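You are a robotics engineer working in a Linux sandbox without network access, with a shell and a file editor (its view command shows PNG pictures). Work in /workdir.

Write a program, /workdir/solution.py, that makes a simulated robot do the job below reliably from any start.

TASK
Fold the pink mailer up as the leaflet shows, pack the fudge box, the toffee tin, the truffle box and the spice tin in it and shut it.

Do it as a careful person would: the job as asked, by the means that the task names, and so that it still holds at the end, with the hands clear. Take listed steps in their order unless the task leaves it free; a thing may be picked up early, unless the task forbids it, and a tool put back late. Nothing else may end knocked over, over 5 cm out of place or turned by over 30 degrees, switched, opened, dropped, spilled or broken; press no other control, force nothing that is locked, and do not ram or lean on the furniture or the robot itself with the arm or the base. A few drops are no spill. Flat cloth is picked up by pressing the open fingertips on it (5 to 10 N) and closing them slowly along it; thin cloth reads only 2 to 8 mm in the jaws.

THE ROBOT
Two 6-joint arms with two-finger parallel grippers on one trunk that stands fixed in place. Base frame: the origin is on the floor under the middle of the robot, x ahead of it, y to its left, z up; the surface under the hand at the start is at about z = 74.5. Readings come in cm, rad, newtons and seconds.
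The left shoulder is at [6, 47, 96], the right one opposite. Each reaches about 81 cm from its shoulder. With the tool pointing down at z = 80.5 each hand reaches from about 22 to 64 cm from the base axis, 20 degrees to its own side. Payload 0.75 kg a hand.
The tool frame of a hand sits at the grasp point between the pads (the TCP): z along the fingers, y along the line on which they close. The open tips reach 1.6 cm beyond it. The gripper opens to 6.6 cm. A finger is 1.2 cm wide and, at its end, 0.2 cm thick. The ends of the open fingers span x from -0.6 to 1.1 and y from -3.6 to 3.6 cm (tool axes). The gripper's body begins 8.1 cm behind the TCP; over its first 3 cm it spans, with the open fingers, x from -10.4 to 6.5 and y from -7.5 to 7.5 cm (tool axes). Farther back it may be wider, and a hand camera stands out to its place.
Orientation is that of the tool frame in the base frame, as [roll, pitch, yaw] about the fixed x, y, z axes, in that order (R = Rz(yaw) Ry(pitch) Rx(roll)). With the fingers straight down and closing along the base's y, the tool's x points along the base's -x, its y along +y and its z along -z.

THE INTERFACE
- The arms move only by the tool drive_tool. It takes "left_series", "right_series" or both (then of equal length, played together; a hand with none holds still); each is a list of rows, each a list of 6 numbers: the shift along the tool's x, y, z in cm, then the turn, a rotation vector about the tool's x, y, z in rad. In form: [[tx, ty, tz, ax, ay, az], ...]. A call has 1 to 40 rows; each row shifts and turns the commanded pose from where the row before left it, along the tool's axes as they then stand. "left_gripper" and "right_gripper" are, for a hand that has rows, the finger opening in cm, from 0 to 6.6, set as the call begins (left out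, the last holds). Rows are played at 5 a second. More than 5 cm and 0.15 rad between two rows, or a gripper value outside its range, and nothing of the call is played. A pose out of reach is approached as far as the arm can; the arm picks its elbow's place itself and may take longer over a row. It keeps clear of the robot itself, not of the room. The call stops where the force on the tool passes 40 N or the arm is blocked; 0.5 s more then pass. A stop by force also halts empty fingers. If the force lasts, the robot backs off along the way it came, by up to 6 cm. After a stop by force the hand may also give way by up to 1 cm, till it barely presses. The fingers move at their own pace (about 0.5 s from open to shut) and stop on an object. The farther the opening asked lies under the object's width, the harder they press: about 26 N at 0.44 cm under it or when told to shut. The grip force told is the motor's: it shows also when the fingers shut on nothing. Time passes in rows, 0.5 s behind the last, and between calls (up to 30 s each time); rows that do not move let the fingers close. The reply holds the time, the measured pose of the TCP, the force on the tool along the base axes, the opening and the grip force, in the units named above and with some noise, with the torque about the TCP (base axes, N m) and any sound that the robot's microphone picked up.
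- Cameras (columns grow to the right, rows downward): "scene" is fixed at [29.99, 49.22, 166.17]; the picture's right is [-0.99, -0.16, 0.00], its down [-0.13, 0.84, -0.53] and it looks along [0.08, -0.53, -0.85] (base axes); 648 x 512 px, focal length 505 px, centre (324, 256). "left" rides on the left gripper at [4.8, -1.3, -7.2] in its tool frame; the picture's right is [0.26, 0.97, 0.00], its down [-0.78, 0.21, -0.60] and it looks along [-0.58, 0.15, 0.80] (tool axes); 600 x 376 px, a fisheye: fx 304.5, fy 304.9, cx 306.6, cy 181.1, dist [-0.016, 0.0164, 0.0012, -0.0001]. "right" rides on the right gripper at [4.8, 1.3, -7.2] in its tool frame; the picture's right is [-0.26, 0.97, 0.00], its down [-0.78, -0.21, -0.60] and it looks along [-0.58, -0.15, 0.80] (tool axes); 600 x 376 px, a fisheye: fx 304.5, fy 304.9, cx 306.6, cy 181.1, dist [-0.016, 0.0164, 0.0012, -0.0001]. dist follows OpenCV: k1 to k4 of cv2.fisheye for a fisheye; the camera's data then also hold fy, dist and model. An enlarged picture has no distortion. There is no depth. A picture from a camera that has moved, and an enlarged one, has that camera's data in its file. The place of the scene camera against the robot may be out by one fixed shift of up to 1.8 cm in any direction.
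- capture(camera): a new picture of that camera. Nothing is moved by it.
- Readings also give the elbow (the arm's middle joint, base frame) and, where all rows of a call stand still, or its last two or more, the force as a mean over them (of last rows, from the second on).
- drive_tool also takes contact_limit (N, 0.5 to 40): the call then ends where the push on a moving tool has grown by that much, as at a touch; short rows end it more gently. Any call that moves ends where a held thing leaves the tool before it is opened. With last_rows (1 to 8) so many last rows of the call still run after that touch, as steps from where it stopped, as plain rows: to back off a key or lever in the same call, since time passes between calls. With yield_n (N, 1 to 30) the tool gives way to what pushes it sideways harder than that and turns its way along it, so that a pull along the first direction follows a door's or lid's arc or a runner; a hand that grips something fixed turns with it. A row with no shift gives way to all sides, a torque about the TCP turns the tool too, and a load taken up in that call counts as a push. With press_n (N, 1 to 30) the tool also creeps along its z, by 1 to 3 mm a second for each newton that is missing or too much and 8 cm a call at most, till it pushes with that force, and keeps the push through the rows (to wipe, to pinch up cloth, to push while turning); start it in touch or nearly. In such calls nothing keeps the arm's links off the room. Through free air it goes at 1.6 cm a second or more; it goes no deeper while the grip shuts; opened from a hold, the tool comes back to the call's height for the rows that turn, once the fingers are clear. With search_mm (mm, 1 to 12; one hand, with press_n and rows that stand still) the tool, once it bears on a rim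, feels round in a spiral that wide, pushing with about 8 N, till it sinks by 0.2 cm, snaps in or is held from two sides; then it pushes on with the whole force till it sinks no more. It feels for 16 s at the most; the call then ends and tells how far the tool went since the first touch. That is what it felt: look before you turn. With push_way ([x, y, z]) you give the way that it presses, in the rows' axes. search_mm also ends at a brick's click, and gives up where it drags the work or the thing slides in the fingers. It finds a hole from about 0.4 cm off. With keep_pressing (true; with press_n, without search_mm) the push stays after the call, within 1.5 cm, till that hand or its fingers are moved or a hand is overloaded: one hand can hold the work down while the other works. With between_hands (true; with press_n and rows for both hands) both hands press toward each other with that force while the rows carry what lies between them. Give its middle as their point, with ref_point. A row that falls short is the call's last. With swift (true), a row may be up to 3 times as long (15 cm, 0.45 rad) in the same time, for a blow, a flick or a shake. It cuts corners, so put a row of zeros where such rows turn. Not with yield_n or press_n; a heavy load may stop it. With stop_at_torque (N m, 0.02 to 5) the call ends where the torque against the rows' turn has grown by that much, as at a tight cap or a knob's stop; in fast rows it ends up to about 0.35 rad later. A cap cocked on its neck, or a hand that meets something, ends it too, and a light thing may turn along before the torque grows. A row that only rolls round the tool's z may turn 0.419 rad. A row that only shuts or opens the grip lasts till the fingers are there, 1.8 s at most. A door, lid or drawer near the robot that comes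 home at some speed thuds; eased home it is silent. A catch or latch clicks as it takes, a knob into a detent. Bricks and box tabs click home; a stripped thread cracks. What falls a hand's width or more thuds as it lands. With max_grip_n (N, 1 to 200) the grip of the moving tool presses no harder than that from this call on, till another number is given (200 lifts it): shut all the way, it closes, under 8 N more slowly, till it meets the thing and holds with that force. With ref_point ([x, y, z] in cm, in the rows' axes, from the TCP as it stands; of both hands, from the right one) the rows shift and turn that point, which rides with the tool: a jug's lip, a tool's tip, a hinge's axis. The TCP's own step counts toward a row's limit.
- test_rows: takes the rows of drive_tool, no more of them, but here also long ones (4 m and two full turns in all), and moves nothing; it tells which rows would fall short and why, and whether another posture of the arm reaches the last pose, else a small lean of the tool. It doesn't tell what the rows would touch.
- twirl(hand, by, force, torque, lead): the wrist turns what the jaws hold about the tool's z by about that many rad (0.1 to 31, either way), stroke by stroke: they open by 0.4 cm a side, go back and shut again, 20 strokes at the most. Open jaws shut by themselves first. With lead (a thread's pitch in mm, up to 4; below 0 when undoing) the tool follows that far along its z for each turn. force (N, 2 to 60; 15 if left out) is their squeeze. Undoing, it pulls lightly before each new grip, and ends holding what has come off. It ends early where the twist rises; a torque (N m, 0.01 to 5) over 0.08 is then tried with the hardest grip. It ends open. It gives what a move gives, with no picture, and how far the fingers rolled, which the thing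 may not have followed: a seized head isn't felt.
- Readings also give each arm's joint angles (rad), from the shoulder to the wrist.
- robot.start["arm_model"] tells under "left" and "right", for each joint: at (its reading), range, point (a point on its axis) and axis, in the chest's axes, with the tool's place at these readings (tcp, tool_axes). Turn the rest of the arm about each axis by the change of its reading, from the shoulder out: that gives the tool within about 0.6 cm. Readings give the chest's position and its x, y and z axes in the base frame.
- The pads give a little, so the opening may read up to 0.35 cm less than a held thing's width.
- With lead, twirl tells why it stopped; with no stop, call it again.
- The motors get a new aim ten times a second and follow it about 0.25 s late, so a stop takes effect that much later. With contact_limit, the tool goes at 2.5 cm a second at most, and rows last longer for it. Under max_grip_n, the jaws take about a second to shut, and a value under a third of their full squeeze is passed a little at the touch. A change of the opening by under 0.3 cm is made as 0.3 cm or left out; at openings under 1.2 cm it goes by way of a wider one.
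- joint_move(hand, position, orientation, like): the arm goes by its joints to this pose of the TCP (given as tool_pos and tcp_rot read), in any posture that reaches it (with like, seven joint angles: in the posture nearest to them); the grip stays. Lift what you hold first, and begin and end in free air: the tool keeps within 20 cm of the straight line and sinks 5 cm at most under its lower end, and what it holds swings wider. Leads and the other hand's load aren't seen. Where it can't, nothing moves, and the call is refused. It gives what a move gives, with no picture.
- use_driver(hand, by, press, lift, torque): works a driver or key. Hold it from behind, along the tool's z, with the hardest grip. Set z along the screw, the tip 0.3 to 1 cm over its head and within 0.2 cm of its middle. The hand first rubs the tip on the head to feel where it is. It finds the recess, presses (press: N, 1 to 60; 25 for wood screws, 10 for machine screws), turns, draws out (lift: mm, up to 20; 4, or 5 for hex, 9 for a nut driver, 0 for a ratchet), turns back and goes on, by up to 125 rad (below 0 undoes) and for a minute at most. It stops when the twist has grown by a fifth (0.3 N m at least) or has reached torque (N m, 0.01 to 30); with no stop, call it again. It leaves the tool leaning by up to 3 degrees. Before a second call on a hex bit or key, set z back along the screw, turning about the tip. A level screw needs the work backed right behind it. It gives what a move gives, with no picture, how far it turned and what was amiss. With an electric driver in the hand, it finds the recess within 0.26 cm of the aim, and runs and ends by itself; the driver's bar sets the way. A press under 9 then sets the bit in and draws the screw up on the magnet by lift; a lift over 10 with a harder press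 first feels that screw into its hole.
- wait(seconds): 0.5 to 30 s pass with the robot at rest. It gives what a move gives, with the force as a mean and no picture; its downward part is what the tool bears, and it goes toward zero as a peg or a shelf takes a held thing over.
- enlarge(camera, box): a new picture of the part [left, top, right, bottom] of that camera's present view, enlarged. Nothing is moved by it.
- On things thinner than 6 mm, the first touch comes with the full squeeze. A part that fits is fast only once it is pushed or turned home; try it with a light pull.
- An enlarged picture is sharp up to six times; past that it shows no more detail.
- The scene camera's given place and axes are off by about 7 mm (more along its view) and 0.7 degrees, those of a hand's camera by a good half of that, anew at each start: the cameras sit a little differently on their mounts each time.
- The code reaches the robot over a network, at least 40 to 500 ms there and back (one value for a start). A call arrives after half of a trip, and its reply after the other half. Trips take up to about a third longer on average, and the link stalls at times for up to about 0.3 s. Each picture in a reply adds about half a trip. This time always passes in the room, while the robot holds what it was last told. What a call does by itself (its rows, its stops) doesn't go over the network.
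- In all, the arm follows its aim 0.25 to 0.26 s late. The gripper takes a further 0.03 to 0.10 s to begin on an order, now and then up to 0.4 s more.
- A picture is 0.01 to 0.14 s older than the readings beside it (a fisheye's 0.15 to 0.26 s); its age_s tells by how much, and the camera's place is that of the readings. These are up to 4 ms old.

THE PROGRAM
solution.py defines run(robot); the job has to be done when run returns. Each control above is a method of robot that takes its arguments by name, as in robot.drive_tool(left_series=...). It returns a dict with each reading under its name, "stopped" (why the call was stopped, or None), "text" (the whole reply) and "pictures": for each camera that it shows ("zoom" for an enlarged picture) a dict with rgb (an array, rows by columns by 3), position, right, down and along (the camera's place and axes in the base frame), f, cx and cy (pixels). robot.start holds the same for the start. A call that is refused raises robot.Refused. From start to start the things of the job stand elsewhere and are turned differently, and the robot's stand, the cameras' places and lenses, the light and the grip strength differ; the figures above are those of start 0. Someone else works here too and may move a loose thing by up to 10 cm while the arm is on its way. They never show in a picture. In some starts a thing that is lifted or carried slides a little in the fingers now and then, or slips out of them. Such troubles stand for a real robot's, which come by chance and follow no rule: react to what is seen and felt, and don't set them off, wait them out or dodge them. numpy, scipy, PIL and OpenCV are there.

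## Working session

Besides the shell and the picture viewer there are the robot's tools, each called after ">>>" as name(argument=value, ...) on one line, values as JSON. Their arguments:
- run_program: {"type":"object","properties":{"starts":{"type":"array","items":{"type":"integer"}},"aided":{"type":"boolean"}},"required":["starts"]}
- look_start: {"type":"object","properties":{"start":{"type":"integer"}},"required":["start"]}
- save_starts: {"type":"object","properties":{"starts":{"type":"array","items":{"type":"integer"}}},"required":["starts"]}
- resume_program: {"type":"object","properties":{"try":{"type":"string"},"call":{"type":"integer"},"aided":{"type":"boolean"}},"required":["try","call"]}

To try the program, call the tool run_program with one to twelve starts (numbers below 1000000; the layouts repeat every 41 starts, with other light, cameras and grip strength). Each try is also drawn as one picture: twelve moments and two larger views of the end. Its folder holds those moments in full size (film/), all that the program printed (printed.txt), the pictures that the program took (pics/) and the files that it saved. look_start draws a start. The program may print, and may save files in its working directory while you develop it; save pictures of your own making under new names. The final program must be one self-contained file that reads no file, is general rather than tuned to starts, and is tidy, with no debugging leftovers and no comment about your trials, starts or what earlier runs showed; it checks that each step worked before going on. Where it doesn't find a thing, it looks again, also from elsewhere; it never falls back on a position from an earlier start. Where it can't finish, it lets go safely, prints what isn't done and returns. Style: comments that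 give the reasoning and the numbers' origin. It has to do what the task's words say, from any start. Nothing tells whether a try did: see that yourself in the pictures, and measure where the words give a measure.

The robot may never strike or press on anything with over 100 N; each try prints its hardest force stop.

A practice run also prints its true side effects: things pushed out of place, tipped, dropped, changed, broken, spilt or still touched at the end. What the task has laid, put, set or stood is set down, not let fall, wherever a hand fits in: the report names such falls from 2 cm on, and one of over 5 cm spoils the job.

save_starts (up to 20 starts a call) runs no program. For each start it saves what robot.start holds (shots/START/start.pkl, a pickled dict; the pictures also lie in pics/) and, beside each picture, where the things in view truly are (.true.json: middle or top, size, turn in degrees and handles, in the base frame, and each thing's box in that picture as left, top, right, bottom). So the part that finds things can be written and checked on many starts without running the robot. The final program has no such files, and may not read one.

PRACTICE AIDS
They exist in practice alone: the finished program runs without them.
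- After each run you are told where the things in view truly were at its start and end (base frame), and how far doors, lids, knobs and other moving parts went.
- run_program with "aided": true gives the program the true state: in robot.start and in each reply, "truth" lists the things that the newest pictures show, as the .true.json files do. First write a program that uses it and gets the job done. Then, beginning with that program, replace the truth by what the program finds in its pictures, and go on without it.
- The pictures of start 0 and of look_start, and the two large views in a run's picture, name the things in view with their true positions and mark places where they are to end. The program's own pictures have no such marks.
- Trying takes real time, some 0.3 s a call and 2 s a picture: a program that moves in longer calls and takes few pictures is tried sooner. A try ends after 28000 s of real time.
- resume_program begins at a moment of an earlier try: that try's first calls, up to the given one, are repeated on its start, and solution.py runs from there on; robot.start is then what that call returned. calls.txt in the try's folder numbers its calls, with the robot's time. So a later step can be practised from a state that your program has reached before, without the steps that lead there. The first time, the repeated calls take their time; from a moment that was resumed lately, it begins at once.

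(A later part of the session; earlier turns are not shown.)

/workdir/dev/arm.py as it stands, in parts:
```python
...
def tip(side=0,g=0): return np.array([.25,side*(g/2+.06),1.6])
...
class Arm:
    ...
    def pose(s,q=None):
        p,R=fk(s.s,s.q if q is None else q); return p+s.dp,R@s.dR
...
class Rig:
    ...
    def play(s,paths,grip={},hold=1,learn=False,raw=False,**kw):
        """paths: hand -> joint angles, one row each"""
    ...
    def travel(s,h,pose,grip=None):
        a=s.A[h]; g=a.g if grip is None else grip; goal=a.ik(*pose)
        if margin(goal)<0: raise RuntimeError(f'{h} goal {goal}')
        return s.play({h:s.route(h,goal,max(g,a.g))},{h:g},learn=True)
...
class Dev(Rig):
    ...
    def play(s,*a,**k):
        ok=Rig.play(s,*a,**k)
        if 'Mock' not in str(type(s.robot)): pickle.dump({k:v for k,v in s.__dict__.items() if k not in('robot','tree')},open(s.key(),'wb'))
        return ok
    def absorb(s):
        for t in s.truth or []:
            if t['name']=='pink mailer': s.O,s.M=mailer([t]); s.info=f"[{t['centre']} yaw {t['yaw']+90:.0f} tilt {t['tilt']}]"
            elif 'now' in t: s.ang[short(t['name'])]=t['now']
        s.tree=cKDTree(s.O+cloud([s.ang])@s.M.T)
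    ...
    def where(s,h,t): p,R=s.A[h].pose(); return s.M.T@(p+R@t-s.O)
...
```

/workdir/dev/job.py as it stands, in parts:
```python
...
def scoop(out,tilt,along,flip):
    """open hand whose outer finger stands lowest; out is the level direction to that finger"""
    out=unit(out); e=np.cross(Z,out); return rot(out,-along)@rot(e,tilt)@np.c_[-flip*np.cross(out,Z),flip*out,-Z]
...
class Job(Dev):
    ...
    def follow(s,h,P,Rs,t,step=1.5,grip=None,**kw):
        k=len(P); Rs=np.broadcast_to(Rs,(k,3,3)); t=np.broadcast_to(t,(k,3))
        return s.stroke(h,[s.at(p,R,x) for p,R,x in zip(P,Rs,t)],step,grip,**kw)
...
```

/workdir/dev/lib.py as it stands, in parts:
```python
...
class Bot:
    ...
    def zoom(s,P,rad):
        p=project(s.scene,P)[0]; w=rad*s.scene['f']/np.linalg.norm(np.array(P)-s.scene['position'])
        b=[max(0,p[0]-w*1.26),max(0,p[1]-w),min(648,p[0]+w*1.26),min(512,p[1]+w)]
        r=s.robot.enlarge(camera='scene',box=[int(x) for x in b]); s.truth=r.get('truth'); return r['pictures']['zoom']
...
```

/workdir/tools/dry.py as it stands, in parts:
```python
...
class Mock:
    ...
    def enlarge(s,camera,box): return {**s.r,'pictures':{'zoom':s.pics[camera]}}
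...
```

View /workdir/pics/a.png

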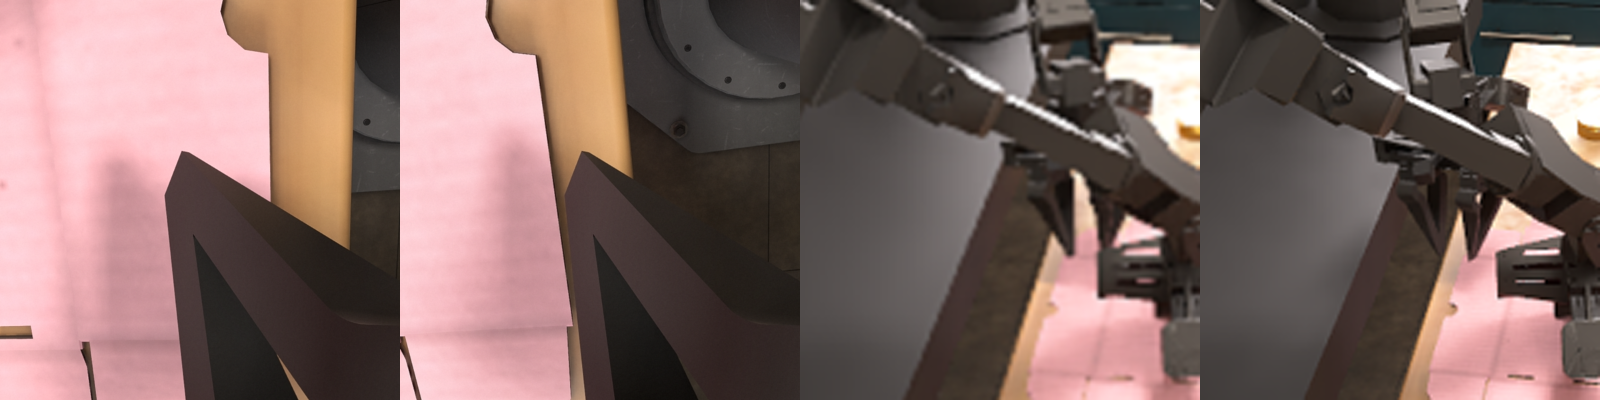

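```bash
cd /workdir; sed -n 49,55p runs/044_start5/calls.txt; cat > solution.py <<'E'
import sys; sys.path.insert(0,'/workdir/dev')
from job import *
def run(robot):
    b=Job(robot); h='left'; a=b.A[h]; b.digits=1; e=np.eye(6); b.ang.update(BW=39,LID=11)
    def trial(tilt,along,yaw,f,E=np.array([-11.48,4,0]),out=-X,g=3.6):
        R=rot(Z,yaw)@scoop(out,tilt,along,f); c=lambda g:tip(f,g)-.5*np.sign(R[2,0])*X; t=c(6.6); b.zoom(b.O+2*Z,20); b.absorb()
        b.travel(h,b.at(E+out*.8+2.5*Z,R,t),6.6); b.follow(h,[E+out*.8+.7*Z],R,t,1)
        at=lambda q:(lambda p,Q:b.M.T@(p+Q@t))(*a.pose(q)); J=np.array([at(a.q+1e-4*x)-at(a.q) for x in e])*1e4
        b.play({h:a.qc+np.outer(np.linspace(.25,1,4),e[1])*(b.where(h,t)[2]+.9)/-J[1,2]},raw=True); z0=b.where(h,t)
        q=a.q+e[1]*.018; b.play({h:q[None]},{h:5},raw=True,hold=0); b.play({h:q[None]},{h:g},raw=True); z1=b.where(h,c(a.open)); l1=(a.q-a.qc)[0]
        q[0]=a.q[0]+.016; b.play({h:q[None]},raw=True,hold=0)
        b.play({h:q-np.outer(np.linspace(.5,1,2),e[1])*.036},raw=True,hold=0); q=q-e[1]*.036; S=''
        for i in range(4):
            q=q-e[1]*.007+e[0]*.001; b.play({h:q[None]},raw=True,hold=0)
            tr=robot.enlarge(camera=h,box=[100,50,500,370])['truth']; w=[x['now'] for x in tr if 'front wall' in x['name']]; d=b.where(h,c(a.open))-z0
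            S+=f" ({d[0]:.1f} {d[1]:.1f} {d[2]:.2f} {w[0] if w else '?'} {1e3*(a.q-a.qc)[0]:.0f})"
        print(tilt,along,yaw,f,'|',z0,z1-z0,f'{1e3*l1:.0f}',S); b.play({h:(q-.03*e[0]-.02*e[1])[None]},{h:6.6},raw=True); b.truth=tr; b.absorb()
    for v in ((9,-10,-22,1),(9,-10,-12,1),(9,-10,-12,-1),(9,10,12,-1),(9,10,22,-1),(11,10,12,-1),(11,16,15,-1)): trial(*v)
E
tools/py tools/dry.py t100.3 2>&1 | tail -1
```

```text
49 94.8 s enlarge
50 98.2 s drive_tool
51 100.2 s drive_tool
52 101.2 s drive_tool
53 104.5 s drive_tool
54 106.0 s drive_tool
55 107.7 s drive_tool
ValueError: max() iterable argument is empty
```

>>> resume_program(try="044_start5", call=52, aided=true)

```text
start 5: the program ran to its end; ended at 217 s after 120 calls; force stops 0; side effects: gift is still touched; picture: runs/045_start5/film.png
truly, at the start (base frame, cm): pink mailer middle [33.4, -2.4, 74.6], turned -93.0 degrees; fudge box middle [41.5, 40.4, 76.3], turned 143.0 degrees; pink mailer inside top [33.8, -2.4, 74.8], turned -93.0 degrees; toffee tin middle [35.6, 33.6, 76.3], turned 132.0 degrees; truffle box middle [34.4, -45.9, 76.3], turned 6.0 degrees; spice tin middle [34.0, -36.9, 76.3], turned -5.0 degrees; pink mailer left outer wall middle [34.2, 9.8, 74.6], turned to -0.0 degrees (shut 90.0, open 0.0); pink mailer left wall top middle [34.4, 13.1, 74.6], turned to 0.0 degrees (shut 90.0, open 0.0); pink mailer left inner wall middle [34.6, 16.2, 74.6], turned to 0.0 degrees (shut 90.0, open 0.0); pink mailer left front ear middle [25.7, 9.6, 74.6], turned to -0.0 degrees (shut 90.0, open 0.0); pink mailer left back ear middle [42.5, 8.6, 74.6], turned to 0.0 degrees (shut 90.0, open 0.0); pink mailer right inner wall middle [32.3, -21.0, 74.6], turned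 to 0.0 degrees (shut 90.0, open 0.0); pink mailer right wall top middle [32.5, -17.8, 74.6], turned to 0.0 degrees (shut 90.0, open 0.0); pink mailer front wall middle [24.9, -1.9, 74.6], turned to 0.0 degrees (shut 90.0, open 0.0); pink mailer back wall middle [42.0, -2.9, 74.6], turned to -0.0 degrees (shut 90.0, open 0.0); pink mailer right outer wall middle [32.7, -14.6, 74.6], turned to -0.0 degrees (shut 90.0, open 0.0)
truly, at the end (base frame, cm): pink mailer middle [35.5, -1.5, 74.6], turned -90.0 degrees; fudge box middle [41.5, 40.4, 76.3], turned 143.0 degrees; pink mailer inside top [35.9, -1.5, 74.8], turned -90.0 degrees; toffee tin middle [35.6, 33.6, 76.3], turned 132.0 degrees; truffle box middle [34.4, -45.9, 76.3], turned 6.0 degrees; spice tin middle [34.0, -36.9, 76.3], turned -5.0 degrees; pink mailer back wall middle [43.4, -1.5, 76.5], turned to 39.1 degrees (shut 90.0, open 0.0); pink mailer front wall middle [27.0, -1.5, 74.7], turned to 1.1 degrees (shut 90.0, open 0.0); pink mailer right outer wall middle [35.5, -13.8, 74.7], turned to 0.0 degrees (shut 90.0, open 0.0); pink mailer right back ear middle [43.3, -13.0, 76.4], turned to 0.6 degrees (shut 90.0, open 0.0); pink mailer left outer wall middle [35.5, 10.7, 74.7], turned to 0.0 degrees (shut 90.0, open 0.0); pink mailer lid middle [49.2, -1.6, 82.5], turned to 11.0 degrees (shut 90.0, open 0.0); pink mailer left back ear middle [43.3, 9.9, 76.4], turned to 0.0 degrees (shut 90.0, open 0.0); pink mailer left front ear middle [27.1, 10.0, 74.7], turned to 0.0 degrees (shut 90.0, open 0.0); pink mailer right front ear middle [27.1, -13.0, 74.8], turned to 1.2 degrees (shut 90.0, open 0.0); pink mailer right wall top middle [35.5, -17.0, 74.7], turned to -0.2 degrees (shut 90.0, open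 0.0)
truly, parts that move: pink mailer left outer wall turns from 90 (shut) to 0 (open) degrees: -0 at the start, -0 to 0.1 on the way, 0 at the end; pink mailer left wall top turns from 90 (shut) to 0 (open) degrees: 0 at the start, -0.2 to 0 on the way, -0.2 at the end; pink mailer left inner wall turns from 90 (shut) to 0 (open) degrees: 0 at the start, 0 to 0.2 on the way, 0.2 at the end; pink mailer left front ear turns from 90 (shut) to 0 (open) degrees: -0 at the start, -0 to -0 on the way, 0 at the end; pink mailer left back ear turns from 90 (shut) to 0 (open) degrees: 0 at the start, 0 to 0 on the way, 0 at the end; pink mailer right inner wall turns from 90 (shut) to 0 (open) degrees: 0 at the start, 0 to 0.2 on the way, 0.2 at the end; pink mailer right wall top turns from 90 (shut) to 0 (open) degrees: 0 at the start, -0.2 to 0 on the way, -0.2 at the end; pink mailer front wall turns from 90 (shut) to 0 (open) degrees: 0 at the start, 0 to 1.2 on the way, 1.1 at the end
9 -10 -22 1 | [-12.28   4.26  -0.01] [ 1.08 -0.43  0.03] -5  (1.0 -0.4 0.03 0.4 -18) (1.5 -0.6 0.54 1.2 -16) (1.6 -0.7 0.82 1.2 -14) (1.7 -0.8 1.15 1.2 -15)
   NOTE 123.4 ["left hand out of reach, approached as far as the arm can: row 2 (row 2: the arm would meet the robot's body; short by 0.5 cm and 0.017 rad)"]
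9 -10 -12 1 | [-12.63   3.77   0.6 ] [ 1.39 -0.31  0.26] -3  (1.4 -0.8 1.69 1.2 -22) (1.5 -0.9 2.03 1.2 -22) (1.6 -1.2 2.51 1.2 -23) (1.6 -1.1 2.56 1.2 -25)
   NOTE 143.0 ["left hand out of reach, approached as far as the arm can: row 3 (row 3: the arm would meet the robot's body; short by 0.8 cm and 0.017 rad)"]
9 -10 -12 -1 | [-12.86   3.97   0.7 ] [ 0.7  -0.92  1.03] -22  (1.0 -1.6 3.01 1.2 -17) (1.1 -1.9 3.57 1.2 -18) (1.2 -1.9 3.90 1.2 -18) (1.2 -1.9 4.20 1.2 -18)
   NOTE 158.8 ["left hand out of reach, approached as far as the arm can: row 4 (row 4: the arm would meet the robot's body; short by 1.1 cm and 0.017 rad)"]
9 10 12 -1 | [-12.4    3.88   0.57] [ 1.46 -0.6   2.01] -11  (1.5 -1.3 4.08 1.2 -20) (1.6 -1.5 4.72 1.2 -21) (1.6 -1.4 4.75 1.2 -22) (1.7 -1.5 5.14 1.2 -21)
9 10 22 -1 | [-12.65   3.78   0.38] [ 1.02 -0.51  2.29] -18  (1.2 -1.1 4.25 1.2 -17) (1.3 -1.2 4.55 1.2 -19) (1.4 -1.4 5.00 1.2 -21) (1.4 -1.6 5.43 1.2 -20)
   NOTE 190.3 ["left hand out of reach, approached as far as the arm can: row 4 (row 4: the arm would meet the robot's body; short by 1.3 cm and 0.017 rad)"]
11 10 12 -1 | [-12.17   3.89   0.73] [ 1.35 -1.11  3.58] -16  (1.6 -1.6 5.54 1.2 -17) (1.6 -1.8 5.99 1.2 -18) (1.6 -2.0 6.30 1.2 -19) (1.6 -2.0 6.45 1.2 -20)
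11 16 15 -1 | [-12.19   4.     0.22] [ 1.48 -1.07  3.58] -12  (1.5 -1.6 5.16 1.1 -21) (1.6 -1.8 5.75 1.1 -22) (1.6 -2.0 6.17 1.1 -23) (1.7 -2.1 6.64 1.1 -23)
```

```bash
cd /workdir; cat > solution.py <<'E'
import sys; sys.path.insert(0,'/workdir/dev')
from job import *
def run(robot):
    b=Job(robot); h='left'; a=b.A[h]; o=b.A['right']; e=np.eye(6)
    R=rot(Z,-22)@scoop(-X,9,-10,1); t=tip(1,6.6)
    b.travel(h,b.at((-11,4,3),R,t),6.6); q=a.qc.copy(); q0=a.q.copy(); o0=o.q.copy()
    for d in (8,8,8,8,8,-8,-8,-8,-8,-8,8,8,8):
        q=q+e[0]*d*1e-3; b.play({h:q[None]},raw=True,hold=0); print(d,((a.q-a.qc)*1e3).round(),((o.q-o0)*1e3).round(),b.where(h,t),b.r['left_joint angles'][0])
E
```

```text
(no output)
```

>>> resume_program(try="044_start5", call=52, aided=true)

```text
start 5: the program ran to its end; ended at 117 s after 15 calls; force stops 0; side effects: gift is still touched; picture: runs/046_start5/film.png
truly, at the start (base frame, cm): pink mailer middle [33.4, -2.4, 74.6], turned -93.0 degrees; fudge box middle [41.5, 40.4, 76.3], turned 143.0 degrees; pink mailer inside top [33.8, -2.4, 74.8], turned -93.0 degrees; toffee tin middle [35.6, 33.6, 76.3], turned 132.0 degrees; truffle box middle [34.4, -45.9, 76.3], turned 6.0 degrees; spice tin middle [34.0, -36.9, 76.3], turned -5.0 degrees; pink mailer left outer wall middle [34.2, 9.8, 74.6], turned to -0.0 degrees (shut 90.0, open 0.0); pink mailer left wall top middle [34.4, 13.1, 74.6], turned to 0.0 degrees (shut 90.0, open 0.0); pink mailer left inner wall middle [34.6, 16.2, 74.6], turned to 0.0 degrees (shut 90.0, open 0.0); pink mailer left front ear middle [25.7, 9.6, 74.6], turned to -0.0 degrees (shut 90.0, open 0.0); pink mailer left back ear middle [42.5, 8.6, 74.6], turned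 to 0.0 degrees (shut 90.0, open 0.0); pink mailer right inner wall middle [32.3, -21.0, 74.6], turned to 0.0 degrees (shut 90.0, open 0.0); pink mailer right wall top middle [32.5, -17.8, 74.6], turned to 0.0 degrees (shut 90.0, open 0.0); pink mailer front wall middle [24.9, -1.9, 74.6], turned to 0.0 degrees (shut 90.0, open 0.0); pink mailer back wall middle [42.0, -2.9, 74.6], turned to -0.0 degrees (shut 90.0, open 0.0); pink mailer right outer wall middle [32.7, -14.6, 74.6], turned to -0.0 degrees (shut 90.0, open 0.0)
truly, at the end (base frame, cm): pink mailer middle [35.6, -1.4, 74.6], turned -90.0 degrees; fudge box middle [41.5, 40.4, 76.3], turned 143.0 degrees; pink mailer inside top [36.0, -1.4, 74.8], turned -90.0 degrees; toffee tin middle [35.6, 33.6, 76.3], turned 132.0 degrees; truffle box middle [34.4, -45.9, 76.3], turned 6.0 degrees; spice tin middle [34.0, -36.9, 76.3], turned -5.0 degrees; pink mailer front wall middle [27.0, -1.4, 74.7], turned to 0.0 degrees (shut 90.0, open 0.0); pink mailer back wall middle [43.5, -1.4, 76.5], turned to 39.1 degrees (shut 90.0, open 0.0); pink mailer left front ear middle [27.1, 10.1, 74.7], turned to 0.0 degrees (shut 90.0, open 0.0); pink mailer right outer wall middle [35.6, -13.7, 74.7], turned to 0.1 degrees (shut 90.0, open 0.0); pink mailer left outer wall middle [35.6, 10.8, 74.7], turned to 0.1 degrees (shut 90.0, open 0.0); pink mailer right back ear middle [43.3, -12.9, 76.4], turned to 0.6 degrees (shut 90.0, open 0.0); pink mailer lid middle [49.2, -1.4, 82.5], turned to 11.1 degrees (shut 90.0, open 0.0); pink mailer left back ear middle [43.4, 10.1, 76.4], turned to 0.0 degrees (shut 90.0, open 0.0); pink mailer left wall top middle [35.6, 14.1, 74.7], turned to -0.2 degrees (shut 90.0, open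 0.0); pink mailer right front ear middle [27.1, -12.9, 74.7], turned to 1.2 degrees (shut 90.0, open 0.0)
truly, parts that move: pink mailer left outer wall turns from 90 (shut) to 0 (open) degrees: -0 at the start, -0 to 0.1 on the way, 0.1 at the end; pink mailer left wall top turns from 90 (shut) to 0 (open) degrees: 0 at the start, -0.2 to 0 on the way, -0.2 at the end; pink mailer left inner wall turns from 90 (shut) to 0 (open) degrees: 0 at the start, 0 to 0.2 on the way, 0.2 at the end; pink mailer left front ear turns from 90 (shut) to 0 (open) degrees: -0 at the start, -0 to -0 on the way, 0 at the end; pink mailer left back ear turns from 90 (shut) to 0 (open) degrees: 0 at the start, 0 to 0 on the way, 0 at the end; pink mailer right inner wall turns from 90 (shut) to 0 (open) degrees: 0 at the start, 0 to 0.2 on the way, 0.2 at the end; pink mailer right wall top turns from 90 (shut) to 0 (open) degrees: 0 at the start, -0.2 to 0 on the way, -0.2 at the end; pink mailer front wall turns from 90 (shut) to 0 (open) degrees: 0 at the start, 0 to 0 on the way, 0 at the end
8 [ -4.  -9. -17.   5.   9.   0.] [0. 0. 0. 0. 0. 0.] [-10.51   4.06   2.88] 1.105
8 [ -4. -10. -10.   7.   5.  -5.] [0. 0. 0. 0. 0. 0.] [-10.24   4.38   2.73] 1.098
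8 [ -4.  -9. -10.   6.   3.  -7.] [-0. -0.  0.  0. -0. -0.] [-9.87  4.53  2.68] 1.089
8 [-1. -8. -9.  0.  4. -1.] [-0. -0.  0.  0. -0. -0.] [-9.5   4.72  2.67] 1.079
8 [-4. -7. -6.  7.  3. -5.] [-0.  0. -1. -1.  2.  0.] [-9.25  5.    2.52] 1.073
-8 [ 2. -8. -4.  0.  3.  2.] [-0.  0. -1. -1.  2. -0.] [-9.48  4.98  2.5 ] 1.075
-8 [ 0. -8. -4.  7.  8. -5.] [-0.  0. -1. -1.  2. -0.] [-9.84  4.92  2.49] 1.084
-8 [ 0. -8. -4.  7.  6. -5.] [-0.  0. -1. -1.  2. -0.] [-10.19   4.74   2.48] 1.093
-8 [  2.  -8.  -2.  10.   4. -10.] [-0. -0. -1. -1.  2. -0.] [-10.44   4.62   2.47] 1.1
-8 [  0.  -9.  -1.  12.   2. -12.] [-0. -0. -0. -1.  2. -0.] [-10.82   4.45   2.47] 1.108
8 [-5. -8. -2. 12.  2. -8.] [-0. -0. -0. -1.  2. -0.] [-10.7    4.49   2.44] 1.107
8 [-3. -7. -3.  2.  4.  1.] [-0. -0. -0. -1.  2. -0.] [-10.35   4.64   2.46] 1.096
8 [-5. -8. -2.  5.  1. -2.] [-0. -0. -0. -1.  2. -0.] [-10.05   4.75   2.45] 1.089
```

```bash
cd /workdir; ls; wc -l dev/*.py; cat solution.py
```

```text
dev
pics
runs
shots
solution.py
start0
tools
  197 dev/arm.py
  140 dev/job.py
  107 dev/lib.py
  104 dev/model.py
   89 dev/motion.py
   23 dev/ops.py
   19 dev/plan.py
  679 total
import sys; sys.path.insert(0,'/workdir/dev')
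from job import *
def run(robot):
    b=Job(robot); h='left'; a=b.A[h]; o=b.A['right']; e=np.eye(6)
    R=rot(Z,-22)@scoop(-X,9,-10,1); t=tip(1,6.6)
    b.travel(h,b.at((-11,4,3),R,t),6.6); q=a.qc.copy(); q0=a.q.copy(); o0=o.q.copy()
    for d in (8,8,8,8,8,-8,-8,-8,-8,-8,8,8,8):
        q=q+e[0]*d*1e-3; b.play({h:q[None]},raw=True,hold=0); print(d,((a.q-a.qc)*1e3).round(),((o.q-o0)*1e3).round(),b.where(h,t),b.r['left_joint angles'][0])
```

```bash
cd /workdir; cat dev/job.py
```

```text
from arm import *
def leans(s,tilts,azs,rolls): return np.array([lean(s,t,a,r) for r in rolls for t in tilts for a in azs])
def scoop(out,tilt,along,flip):
    """open hand whose outer finger stands lowest; out is the level direction to that finger"""
    out=unit(out); e=np.cross(Z,out); return rot(out,-along)@rot(e,tilt)@np.c_[-flip*np.cross(out,Z),flip*out,-Z]
BOX=np.array([[np.min(PANELS[n][3],0),np.max(PANELS[n][3],0)] for n in NAMES])
def card_gap(P,ang):
    """distance of points (mailer frame) from the nearest panel"""
    F=frames(ang); d=np.full(P.shape[:-1],99.)
    for n,(lo,hi) in zip(NAMES,BOX):
        R,t=F[n]; q=(P-t)@R; e=np.maximum(np.maximum(lo-q[...,:2],q[...,:2]-hi),0)
        if n[1:]=='WG': e[...,0]=np.maximum(e[...,0],.7*(np.abs(q[...,1])-q[...,0]+2.5))
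        d=np.minimum(d,np.sqrt((e**2).sum(-1)+(q[...,2]-T/2)**2)-T/2)
    return d
def ball_gap(A,ra,B,rb):
    """A: (n, a, 3) against B: (b, 3)"""
    c=B.mean(0); A=(A-c).astype(np.float32); B=(B-c).astype(np.float32)
    d=np.sqrt(np.maximum((A**2).sum(-1)[...,None]+(B**2).sum(-1)-2*A@B.T,0)); return ((d-rb).min(-1)-ra).min(-1)
def point(n,ang,P): R,t=frames(ang)[n]; return R@np.array(P,float)+t
class Job(Dev):
    held=None
    def rate(s,h,P,Rs,ts,g,angs,bare=4.,sink=0):
        """P (n,k,3) tip points, Rs (n,k,3,3), ts (n,k,3); returns the room (cm) of each of the n ways, and its balls"""
        a=s.A[h]; R=s.M@Rs; Q=a.ik(s.O+P@s.M.T-np.einsum('nkij,nkj->nki',R,ts),R); n,k=Q.shape[:2]
        m=np.minimum(np.minimum(Q-LOW,HIGH-Q).min((1,2)),Q[...,2].min(1)-BEND-.15)
        if k>1: m=np.where(np.abs(np.diff(Q,axis=1)).max((1,2))<1.2,m,-1)
        B,r=arm_balls(a.s,Q.reshape(-1,6),g); B=B.reshape(n,k,len(r),3)+a.dp
        own=np.r_[hand_balls(a.s,g)[:,:3],np.full((6,3),99)]; near=(np.linalg.norm(own-ts[:,:,None],axis=3)<bare)*9.
        L=(B-s.O)@s.M
        card=np.min([(card_gap(L[:,min(i,k-1)],{**s.ang,**ang})-r+near[:,min(i,k-1)]).min(1) for i,ang in enumerate(angs)],0)
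        fixed=(np.minimum(B[...,2]-74.5+(np.abs(own[:,2])<6)*9,np.hypot(np.maximum(B[...,0]-18.3,0),np.maximum(B[...,2]-81.4-sink,0)))-r).min((1,2))
        return np.c_[card+.8,fixed+.3,12*m],B.reshape(n,-1,3),np.tile(r,k)
    def plan(s,h,P,Rs,ts,g,angs,spots=None,bare=4.,cost=0,also=[],sink=0):
        """the way of holding the working hand, and the other hand's place, that leave the most room"""
        Rs=np.asarray(Rs); Rs=Rs if Rs.ndim==4 else Rs[:,None]; n,k=len(Rs),np.shape(P)[-2]; o=OTHER[h]; b=s.A[o]
        P,Rs,ts=np.broadcast_to(P,(n,k,3)),np.broadcast_to(Rs,(n,k,3,3)),np.broadcast_to(ts,(n,k,3))
        parts,B,r=s.rate(h,P,Rs,ts,g,angs,bare,sink); room=parts.min(1); cost=np.broadcast_to(cost,n); soft=lambda d:-np.exp(-d/1.2)
        if spots is None: i=np.argmax(soft(parts).sum(1)-cost); print('  plan',i,parts[i]); return i,None
        H=[(p,t,az,ro) for p in spots for t,az in [(0,90)]+[(t,az) for t in(13,25,33,40) for az in range(10,200,30)] for ro in(0,-45,45,-90,90)]
        Hp=np.array([x[0] for x in H],float); HR=np.array([lean(b.s,*x[1:]) for x in H])
        hp,HB,hr=s.rate(o,Hp[:,None],HR[:,None],np.broadcast_to(tip(),(len(H),1,3)),0,list(angs)+also,2.2,2)
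        hs=soft(hp).sum(1)-np.array([x[1] for x in H])*.002-np.repeat(np.arange(len(spots)),len(H)//len(spots))*.06
        if s.held and s.held[0]==o:
            hs+=.25*((np.abs(Hp-s.held[1]).max(1)<1e-6)&(np.abs(HR-s.held[2]).max((1,2))<1e-6))
        keep=np.flatnonzero(hp.min(1)>0); best=(-1e9,)
        for i in np.argsort(cost-soft(parts).sum(1))[:8]:
            d=ball_gap(HB[keep],hr,B[i],r)-.7; score=soft(parts[i]).sum()-cost[i]+hs[keep]+soft(d); j=score.argmax()
            if score[j]>best[0]: best=(score[j],i,keep[j],d[j])
        _,i,j,d=best; print('  plan',i,parts[i],'hold',H[j],hp[j],f'{d:.1f}')
        return i,(Hp[j],HR[j])
    def clear(s,h):
        """the hand goes up and to its own side"""
        a=s.A[h]
        if s.held and s.held[0]==h: s.rise(h); s.held=None
        s.travel(h,(np.array([33,a.s*27,92.]),DOWN))
    def hold(s,h,spot,F=18):
        if s.held and s.held[0]==h and np.allclose(s.held[1],spot[0]) and np.allclose(s.held[2],spot[1]): return
        if s.held: s.rise(s.held[0]); s.held=None
        a,o=s.A[h],s.A[OTHER[h]]; q=a.ik(*s.at(spot[0]+1.5*Z,spot[1],tip()))
        if s.gaps(h,q,0,cKDTree([[0,0,0]]))[0]<s.gaps(h,q,0,cKDTree([[0,0,0]]),False)[0]-.01 or o.pose()[0][1]*o.s<8: s.clear(o.name)
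        s.press({h:spot},F); s.held=(h,*spot)
    def follow(s,h,P,Rs,t,step=1.5,grip=None,**kw):
        k=len(P); Rs=np.broadcast_to(Rs,(k,3,3)); t=np.broadcast_to(t,(k,3))
        return s.stroke(h,[s.at(p,R,x) for p,R,x in zip(P,Rs,t)],step,grip,**kw)
    def lift(s,h,edges,out,span,spots,angs,height):
        """raises a flat panel by its edge"""
        a=s.A[h]; out=np.array(out,float); G=6.6
        ways=[(np.array(E,float),al,f,tl,y) for E in edges for f in(1,-1) for al in(-10,10,-16,16,-22,22) for tl,y in((13,12),(9,12),(9,22))]
        Rs=np.array([rot(Z,y*np.sign(al))@scoop(out,tl,al,f) for _,al,f,tl,y in ways])
        corner=lambda i,g:tip(ways[i][2],g)-.5*np.sign(Rs[i][2,0])*X
        P=np.array([[E+out*.9+Z*3,E+out*.9,E-out*1.6+Z*height] for E,*_ in ways]); ts=np.array([[corner(i,g) for g in(G,G,3.6)] for i in range(len(ways))])
        i,spot=s.plan(h,P,Rs,ts,G,[{},{},angs],spots,cost=[abs(w[1])*.01+(w[3]<13)*.06+(w[4]>12)*.03 for w in ways],bare=7.2,sink=1.3); E,al,f=ways[i][:3]; R=Rs[i]; t=ts[i,0]; print('  lift',ways[i])
        s.hold(OTHER[h],spot); s.travel(h,s.at(P[i,0],R,t),G); s.follow(h,[E+out*.8+.7*Z],R,t,1)
        tell=lambda tag:s.peek(tag,h,corner(i,a.open))
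        at=lambda q:(lambda p,Q:s.M.T@(p+Q@t))(*a.pose(q)); J=np.array([at(a.q+1e-4*e)-at(a.q) for e in np.eye(6)])*1e4; e=np.eye(6)
        s.play({h:a.qc+np.outer(np.linspace(.25,1,4),e[1])*(s.where(h,t)[2]+.9)/-J[1,2]},raw=True)
        q=a.q+e[1]*.018; s.play({h:q[None]},{h:5},raw=True,hold=0); s.play({h:q[None]},{h:3.6},raw=True); tell('in')
        way=-np.sign(J[0]@out); lag=.0035+3.5*np.linalg.norm(J[0])/100/STIFF[0]
        for k in range(3):
            if way*(q-a.q)[0]>.8*lag: break
            q[0]=a.q[0]+way*lag*1.15; s.play({h:q[None]},raw=True,hold=0); tell('push')
        Q=[q-e[1]*.046*x for x in(.5,1)]
        for z in np.linspace(.5,height,5):
            inward=span-np.sqrt(span**2-z**2)+.3*min(z,2.2); d2=z/J[1,2]
            Q.append(Q[1]+e[1]*d2+e[0]*(-inward-d2*J[1]@out)/(J[0]@out))
        s.play({h:np.array(Q)},raw=True); tell('up')
        t=corner(i,a.open); p=s.where(h,t); s.follow(h,[p+out*1.2+Z*.2,p+out*2.8+Z*.2],R,t,.8); tell('off')
        return R,f,E
    def peek(s,tag,h,t,w=70):
        a=s.A[h]; c=s.robot.start.get('pictures',{}).get(h) or pickle.load(open('/workdir/shots/5/start.pkl','rb'))['pictures'][h]
        c=dict(c,position=np.array([4.8,-1.3*a.s,-7.2]),right=[.26*a.s,.97,0],down=[-.78,.21*a.s,-.6],along=[-.58,.15*a.s,.8]); x,y=project(c,t)[0]
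        s.truth=s.robot.enlarge(camera=h,box=[int(max(0,x-1.4*w)),int(max(0,y-w)),int(min(600,x+1.4*w)),int(min(376,y+w))]).get('truth'); O,M=s.O,s.M; s.absorb(); s.O,s.M=O,M; seen={short(t['name']) for t in s.truth}
        print(tag,((a.q-a.qc)*1e3).astype(int),s.where(h,t),a.F.round(),' '.join(f"{k}={v:.{s.digits}f}{'' if k in seen else '?'}" for k,v in s.ang.items() if abs(v)>10**-s.digits*1.5))
    def raise_lid(b,h):
        a=b.A[h]; s=a.s; n='LR'[s<0]+'WG'; g=2.4; spots=[(0,-3*s,.3),(3,-3*s,.3),(3,-7*s,.3),(-3.5,-7*s,.3)]
        b.lift(h,[(17.6,13.05*s,0)],(0,s,0),4.9,[(17.6,-s*v,.3) for v in(-3,0,3,6)]+[(14,-3*s,.3)],{n:40},3.2)
        B=(15,30,45,60); W=lambda x:point(n,{'BW':x,n:45},(18,10.3*s,.15))
        P=np.array([(18,15.5*s,3),(18,14.6*s,.4),(18,11.6*s,.35),W(0)]+[W(x) for x in B]); t=np.array([tip(s,g)]*3+[tip()]*5)
        angs=[{},{},{n:20},{n:45}]+[{'BW':x,n:45} for x in B]
        Rs=np.array([[rot(Y,-x)@lean(s,45,90,0)@rot(Y,y) for x in(0,0,0,0)+B] for y in(0,-10,10)])
        i,spot=b.plan(h,P,Rs,t,g,angs,spots,bare=6,cost=[0,.2,.2]); R=Rs[i]
        b.hold(OTHER[h],spot); b.travel(h,b.at(P[0],R[0],t[0]),g)
        b.follow(h,P[1:4],R[1:4],t[1:4],.8); b.peek('under',h,tip())
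        b.play({h:a.qd[None]},{h:0}); b.peek(f'pinch {a.open}',h,tip())
        b.follow(h,P[4:],R[4:],t[4:],1.5); b.peek('up',h,tip())
        b.follow(h,P[[6,5]],R[[6,5]],t[4],1.5); b.play({h:a.qd[None]},{h:4}); p,Q=a.pose(); b.stroke(h,[(p-6*Q[:,2],Q)],2); b.look('off',P=(12,0,4),rad=9)
    def sweep_lid(b,h):
        a=b.A[h]; s=a.s; t=tip(s,6.6); lid=b.ang['LID']; B=(8,20,35,55,75,90,103)
        L=lambda x,l,w,v=6.2:point('LID',{'BW':x,'LID':l},(22.5,v*s,w))
        P=np.array([(23,11*s,3.5),(23,10*s,.45),(22.7,6.6*s,.45)]+[L(x,lid+min(x,9),-1.1) for x in B]); angs=[{}]*3+[{'BW':x,'LID':lid+min(x,14)} for x in B]
        Rs=np.array([[rot(Z,s*y)@rot(Y,-min(k*x+lid*(x>0),top))@lean(s,min(45+x,62),90,0) for x in(0,0,0)+B] for y in(0,10,20) for k,top in((.6,58),(.5,45))])
        i,spot=b.plan(h,P,Rs,t,6.6,angs,[b.held[1],(-3.5,-7*s,.3),(3,-12*s,.3),(2,-17.5*s,.3)],bare=7,cost=np.arange(6)*.05); R=Rs[i]
        b.hold(OTHER[h],spot); b.travel(h,b.at(P[0],R[0],t),6.6); b.follow(h,P[1:3],R[1],t,.9); b.look('under',h,t,P=(14,0,2),rad=6)
        b.follow(h,P[3:],R[3:],t,2.5); b.look('up',h,t,P=(6,0,4),rad=6)
        b.follow(h,[L(75,lid,-1.5),L(45,lid,-3),L(45,lid,-3,18)],R[[-3,-4,-4]],t,2.5); b.look('off',P=(7,0,3),rad=4)
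    def settle(b,goal):
        if b.held: b.rise(b.held[0]); b.held=None
        for h in SIDES: b.clear(h)
        spots={h:(np.array([1,17.5*s,.3]),b.M.T@DOWN) for h,s in SIDES.items()}; b.press(spots,10); t=tip(); Q={}
        w=turn_vec(b.M.T)[2]; d=goal-b.O; k=int(max(np.linalg.norm(d)/.8,abs(w)/.04))+2
        for h,a in b.A.items():
            p,R=a.pose(); Q[h]=np.array([loaded(a.s,a.ik(b.O+f*d+spin(2,f*w)@(p-b.O),spin(2,f*w)@R)[None],-10*Z+3*unit(d),t)[0] for f in np.linspace(0,1,k)])
        b.play(Q); b.rise(*SIDES); b.look('settled',P=(7,0,3),rad=6)
    def front_wall(b,h):
        a=b.A[h]; s=a.s
        R,f,E=b.lift(h,[(-11.48,v*s,0) for v in(2.6,5)],(-1,0,0),5.83,[(u,-v*s,.3) for u,v in((1,0),(3,0),(1,3),(1,6))],{'FW':40},3.8)
        b.R=R,f,E
    def over_front(b,h,top=145):
        a=b.A[h]; s=a.s; R,f,E=b.R; fw=b.ang['FW']; assert fw>5; g=6.6; t=tip(f,g)
        edge=lambda x:point('FW',{'FW':x},(-11.48,E[1],0))
        K=[x for x in(35,50,65,80,95,110,125,top) if x>fw+5]
        drop=lambda x:np.interp(x,[0,30,60],[0,1.6,2.])
        P=[edge(fw)+[-1.6,0,1],edge(fw)*[1,1,0]+[-.8,0,.5]]+[edge(x)-drop(x)*np.array([-.16,0,1]) if x<85 else point('FW',{'FW':x},(-9.8,E[1],-.1)) for x in K]
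        angs=[{},{}]+[{'FW':x} for x in K]
        Rs=np.array([[R]*len(P)])
        i,spot=b.plan(h,np.array(P),Rs,t,g,angs,[b.held[1],(3,-3*s,.3),(3,-7*s,.3),(2,-17.5*s,.3)],bare=7.2)
        b.hold(OTHER[h],spot); b.travel(h,b.at(P[0],R,t),g)
        for j in range(1,len(P)):
            b.follow(h,P[j:j+1],R,t,1.2,hold=0); b.peek(angs[j],h,t)
        b.follow(h,[point('FW',{'FW':x},(-9.8,E[1],-.8)) for x in(120,95,70)]+[(-9.5,E[1],8)],R,t,2); b.peek('off',h,t); b.robot.wait(seconds=3); b.look('later',P=(-6,0,3),rad=5)
```

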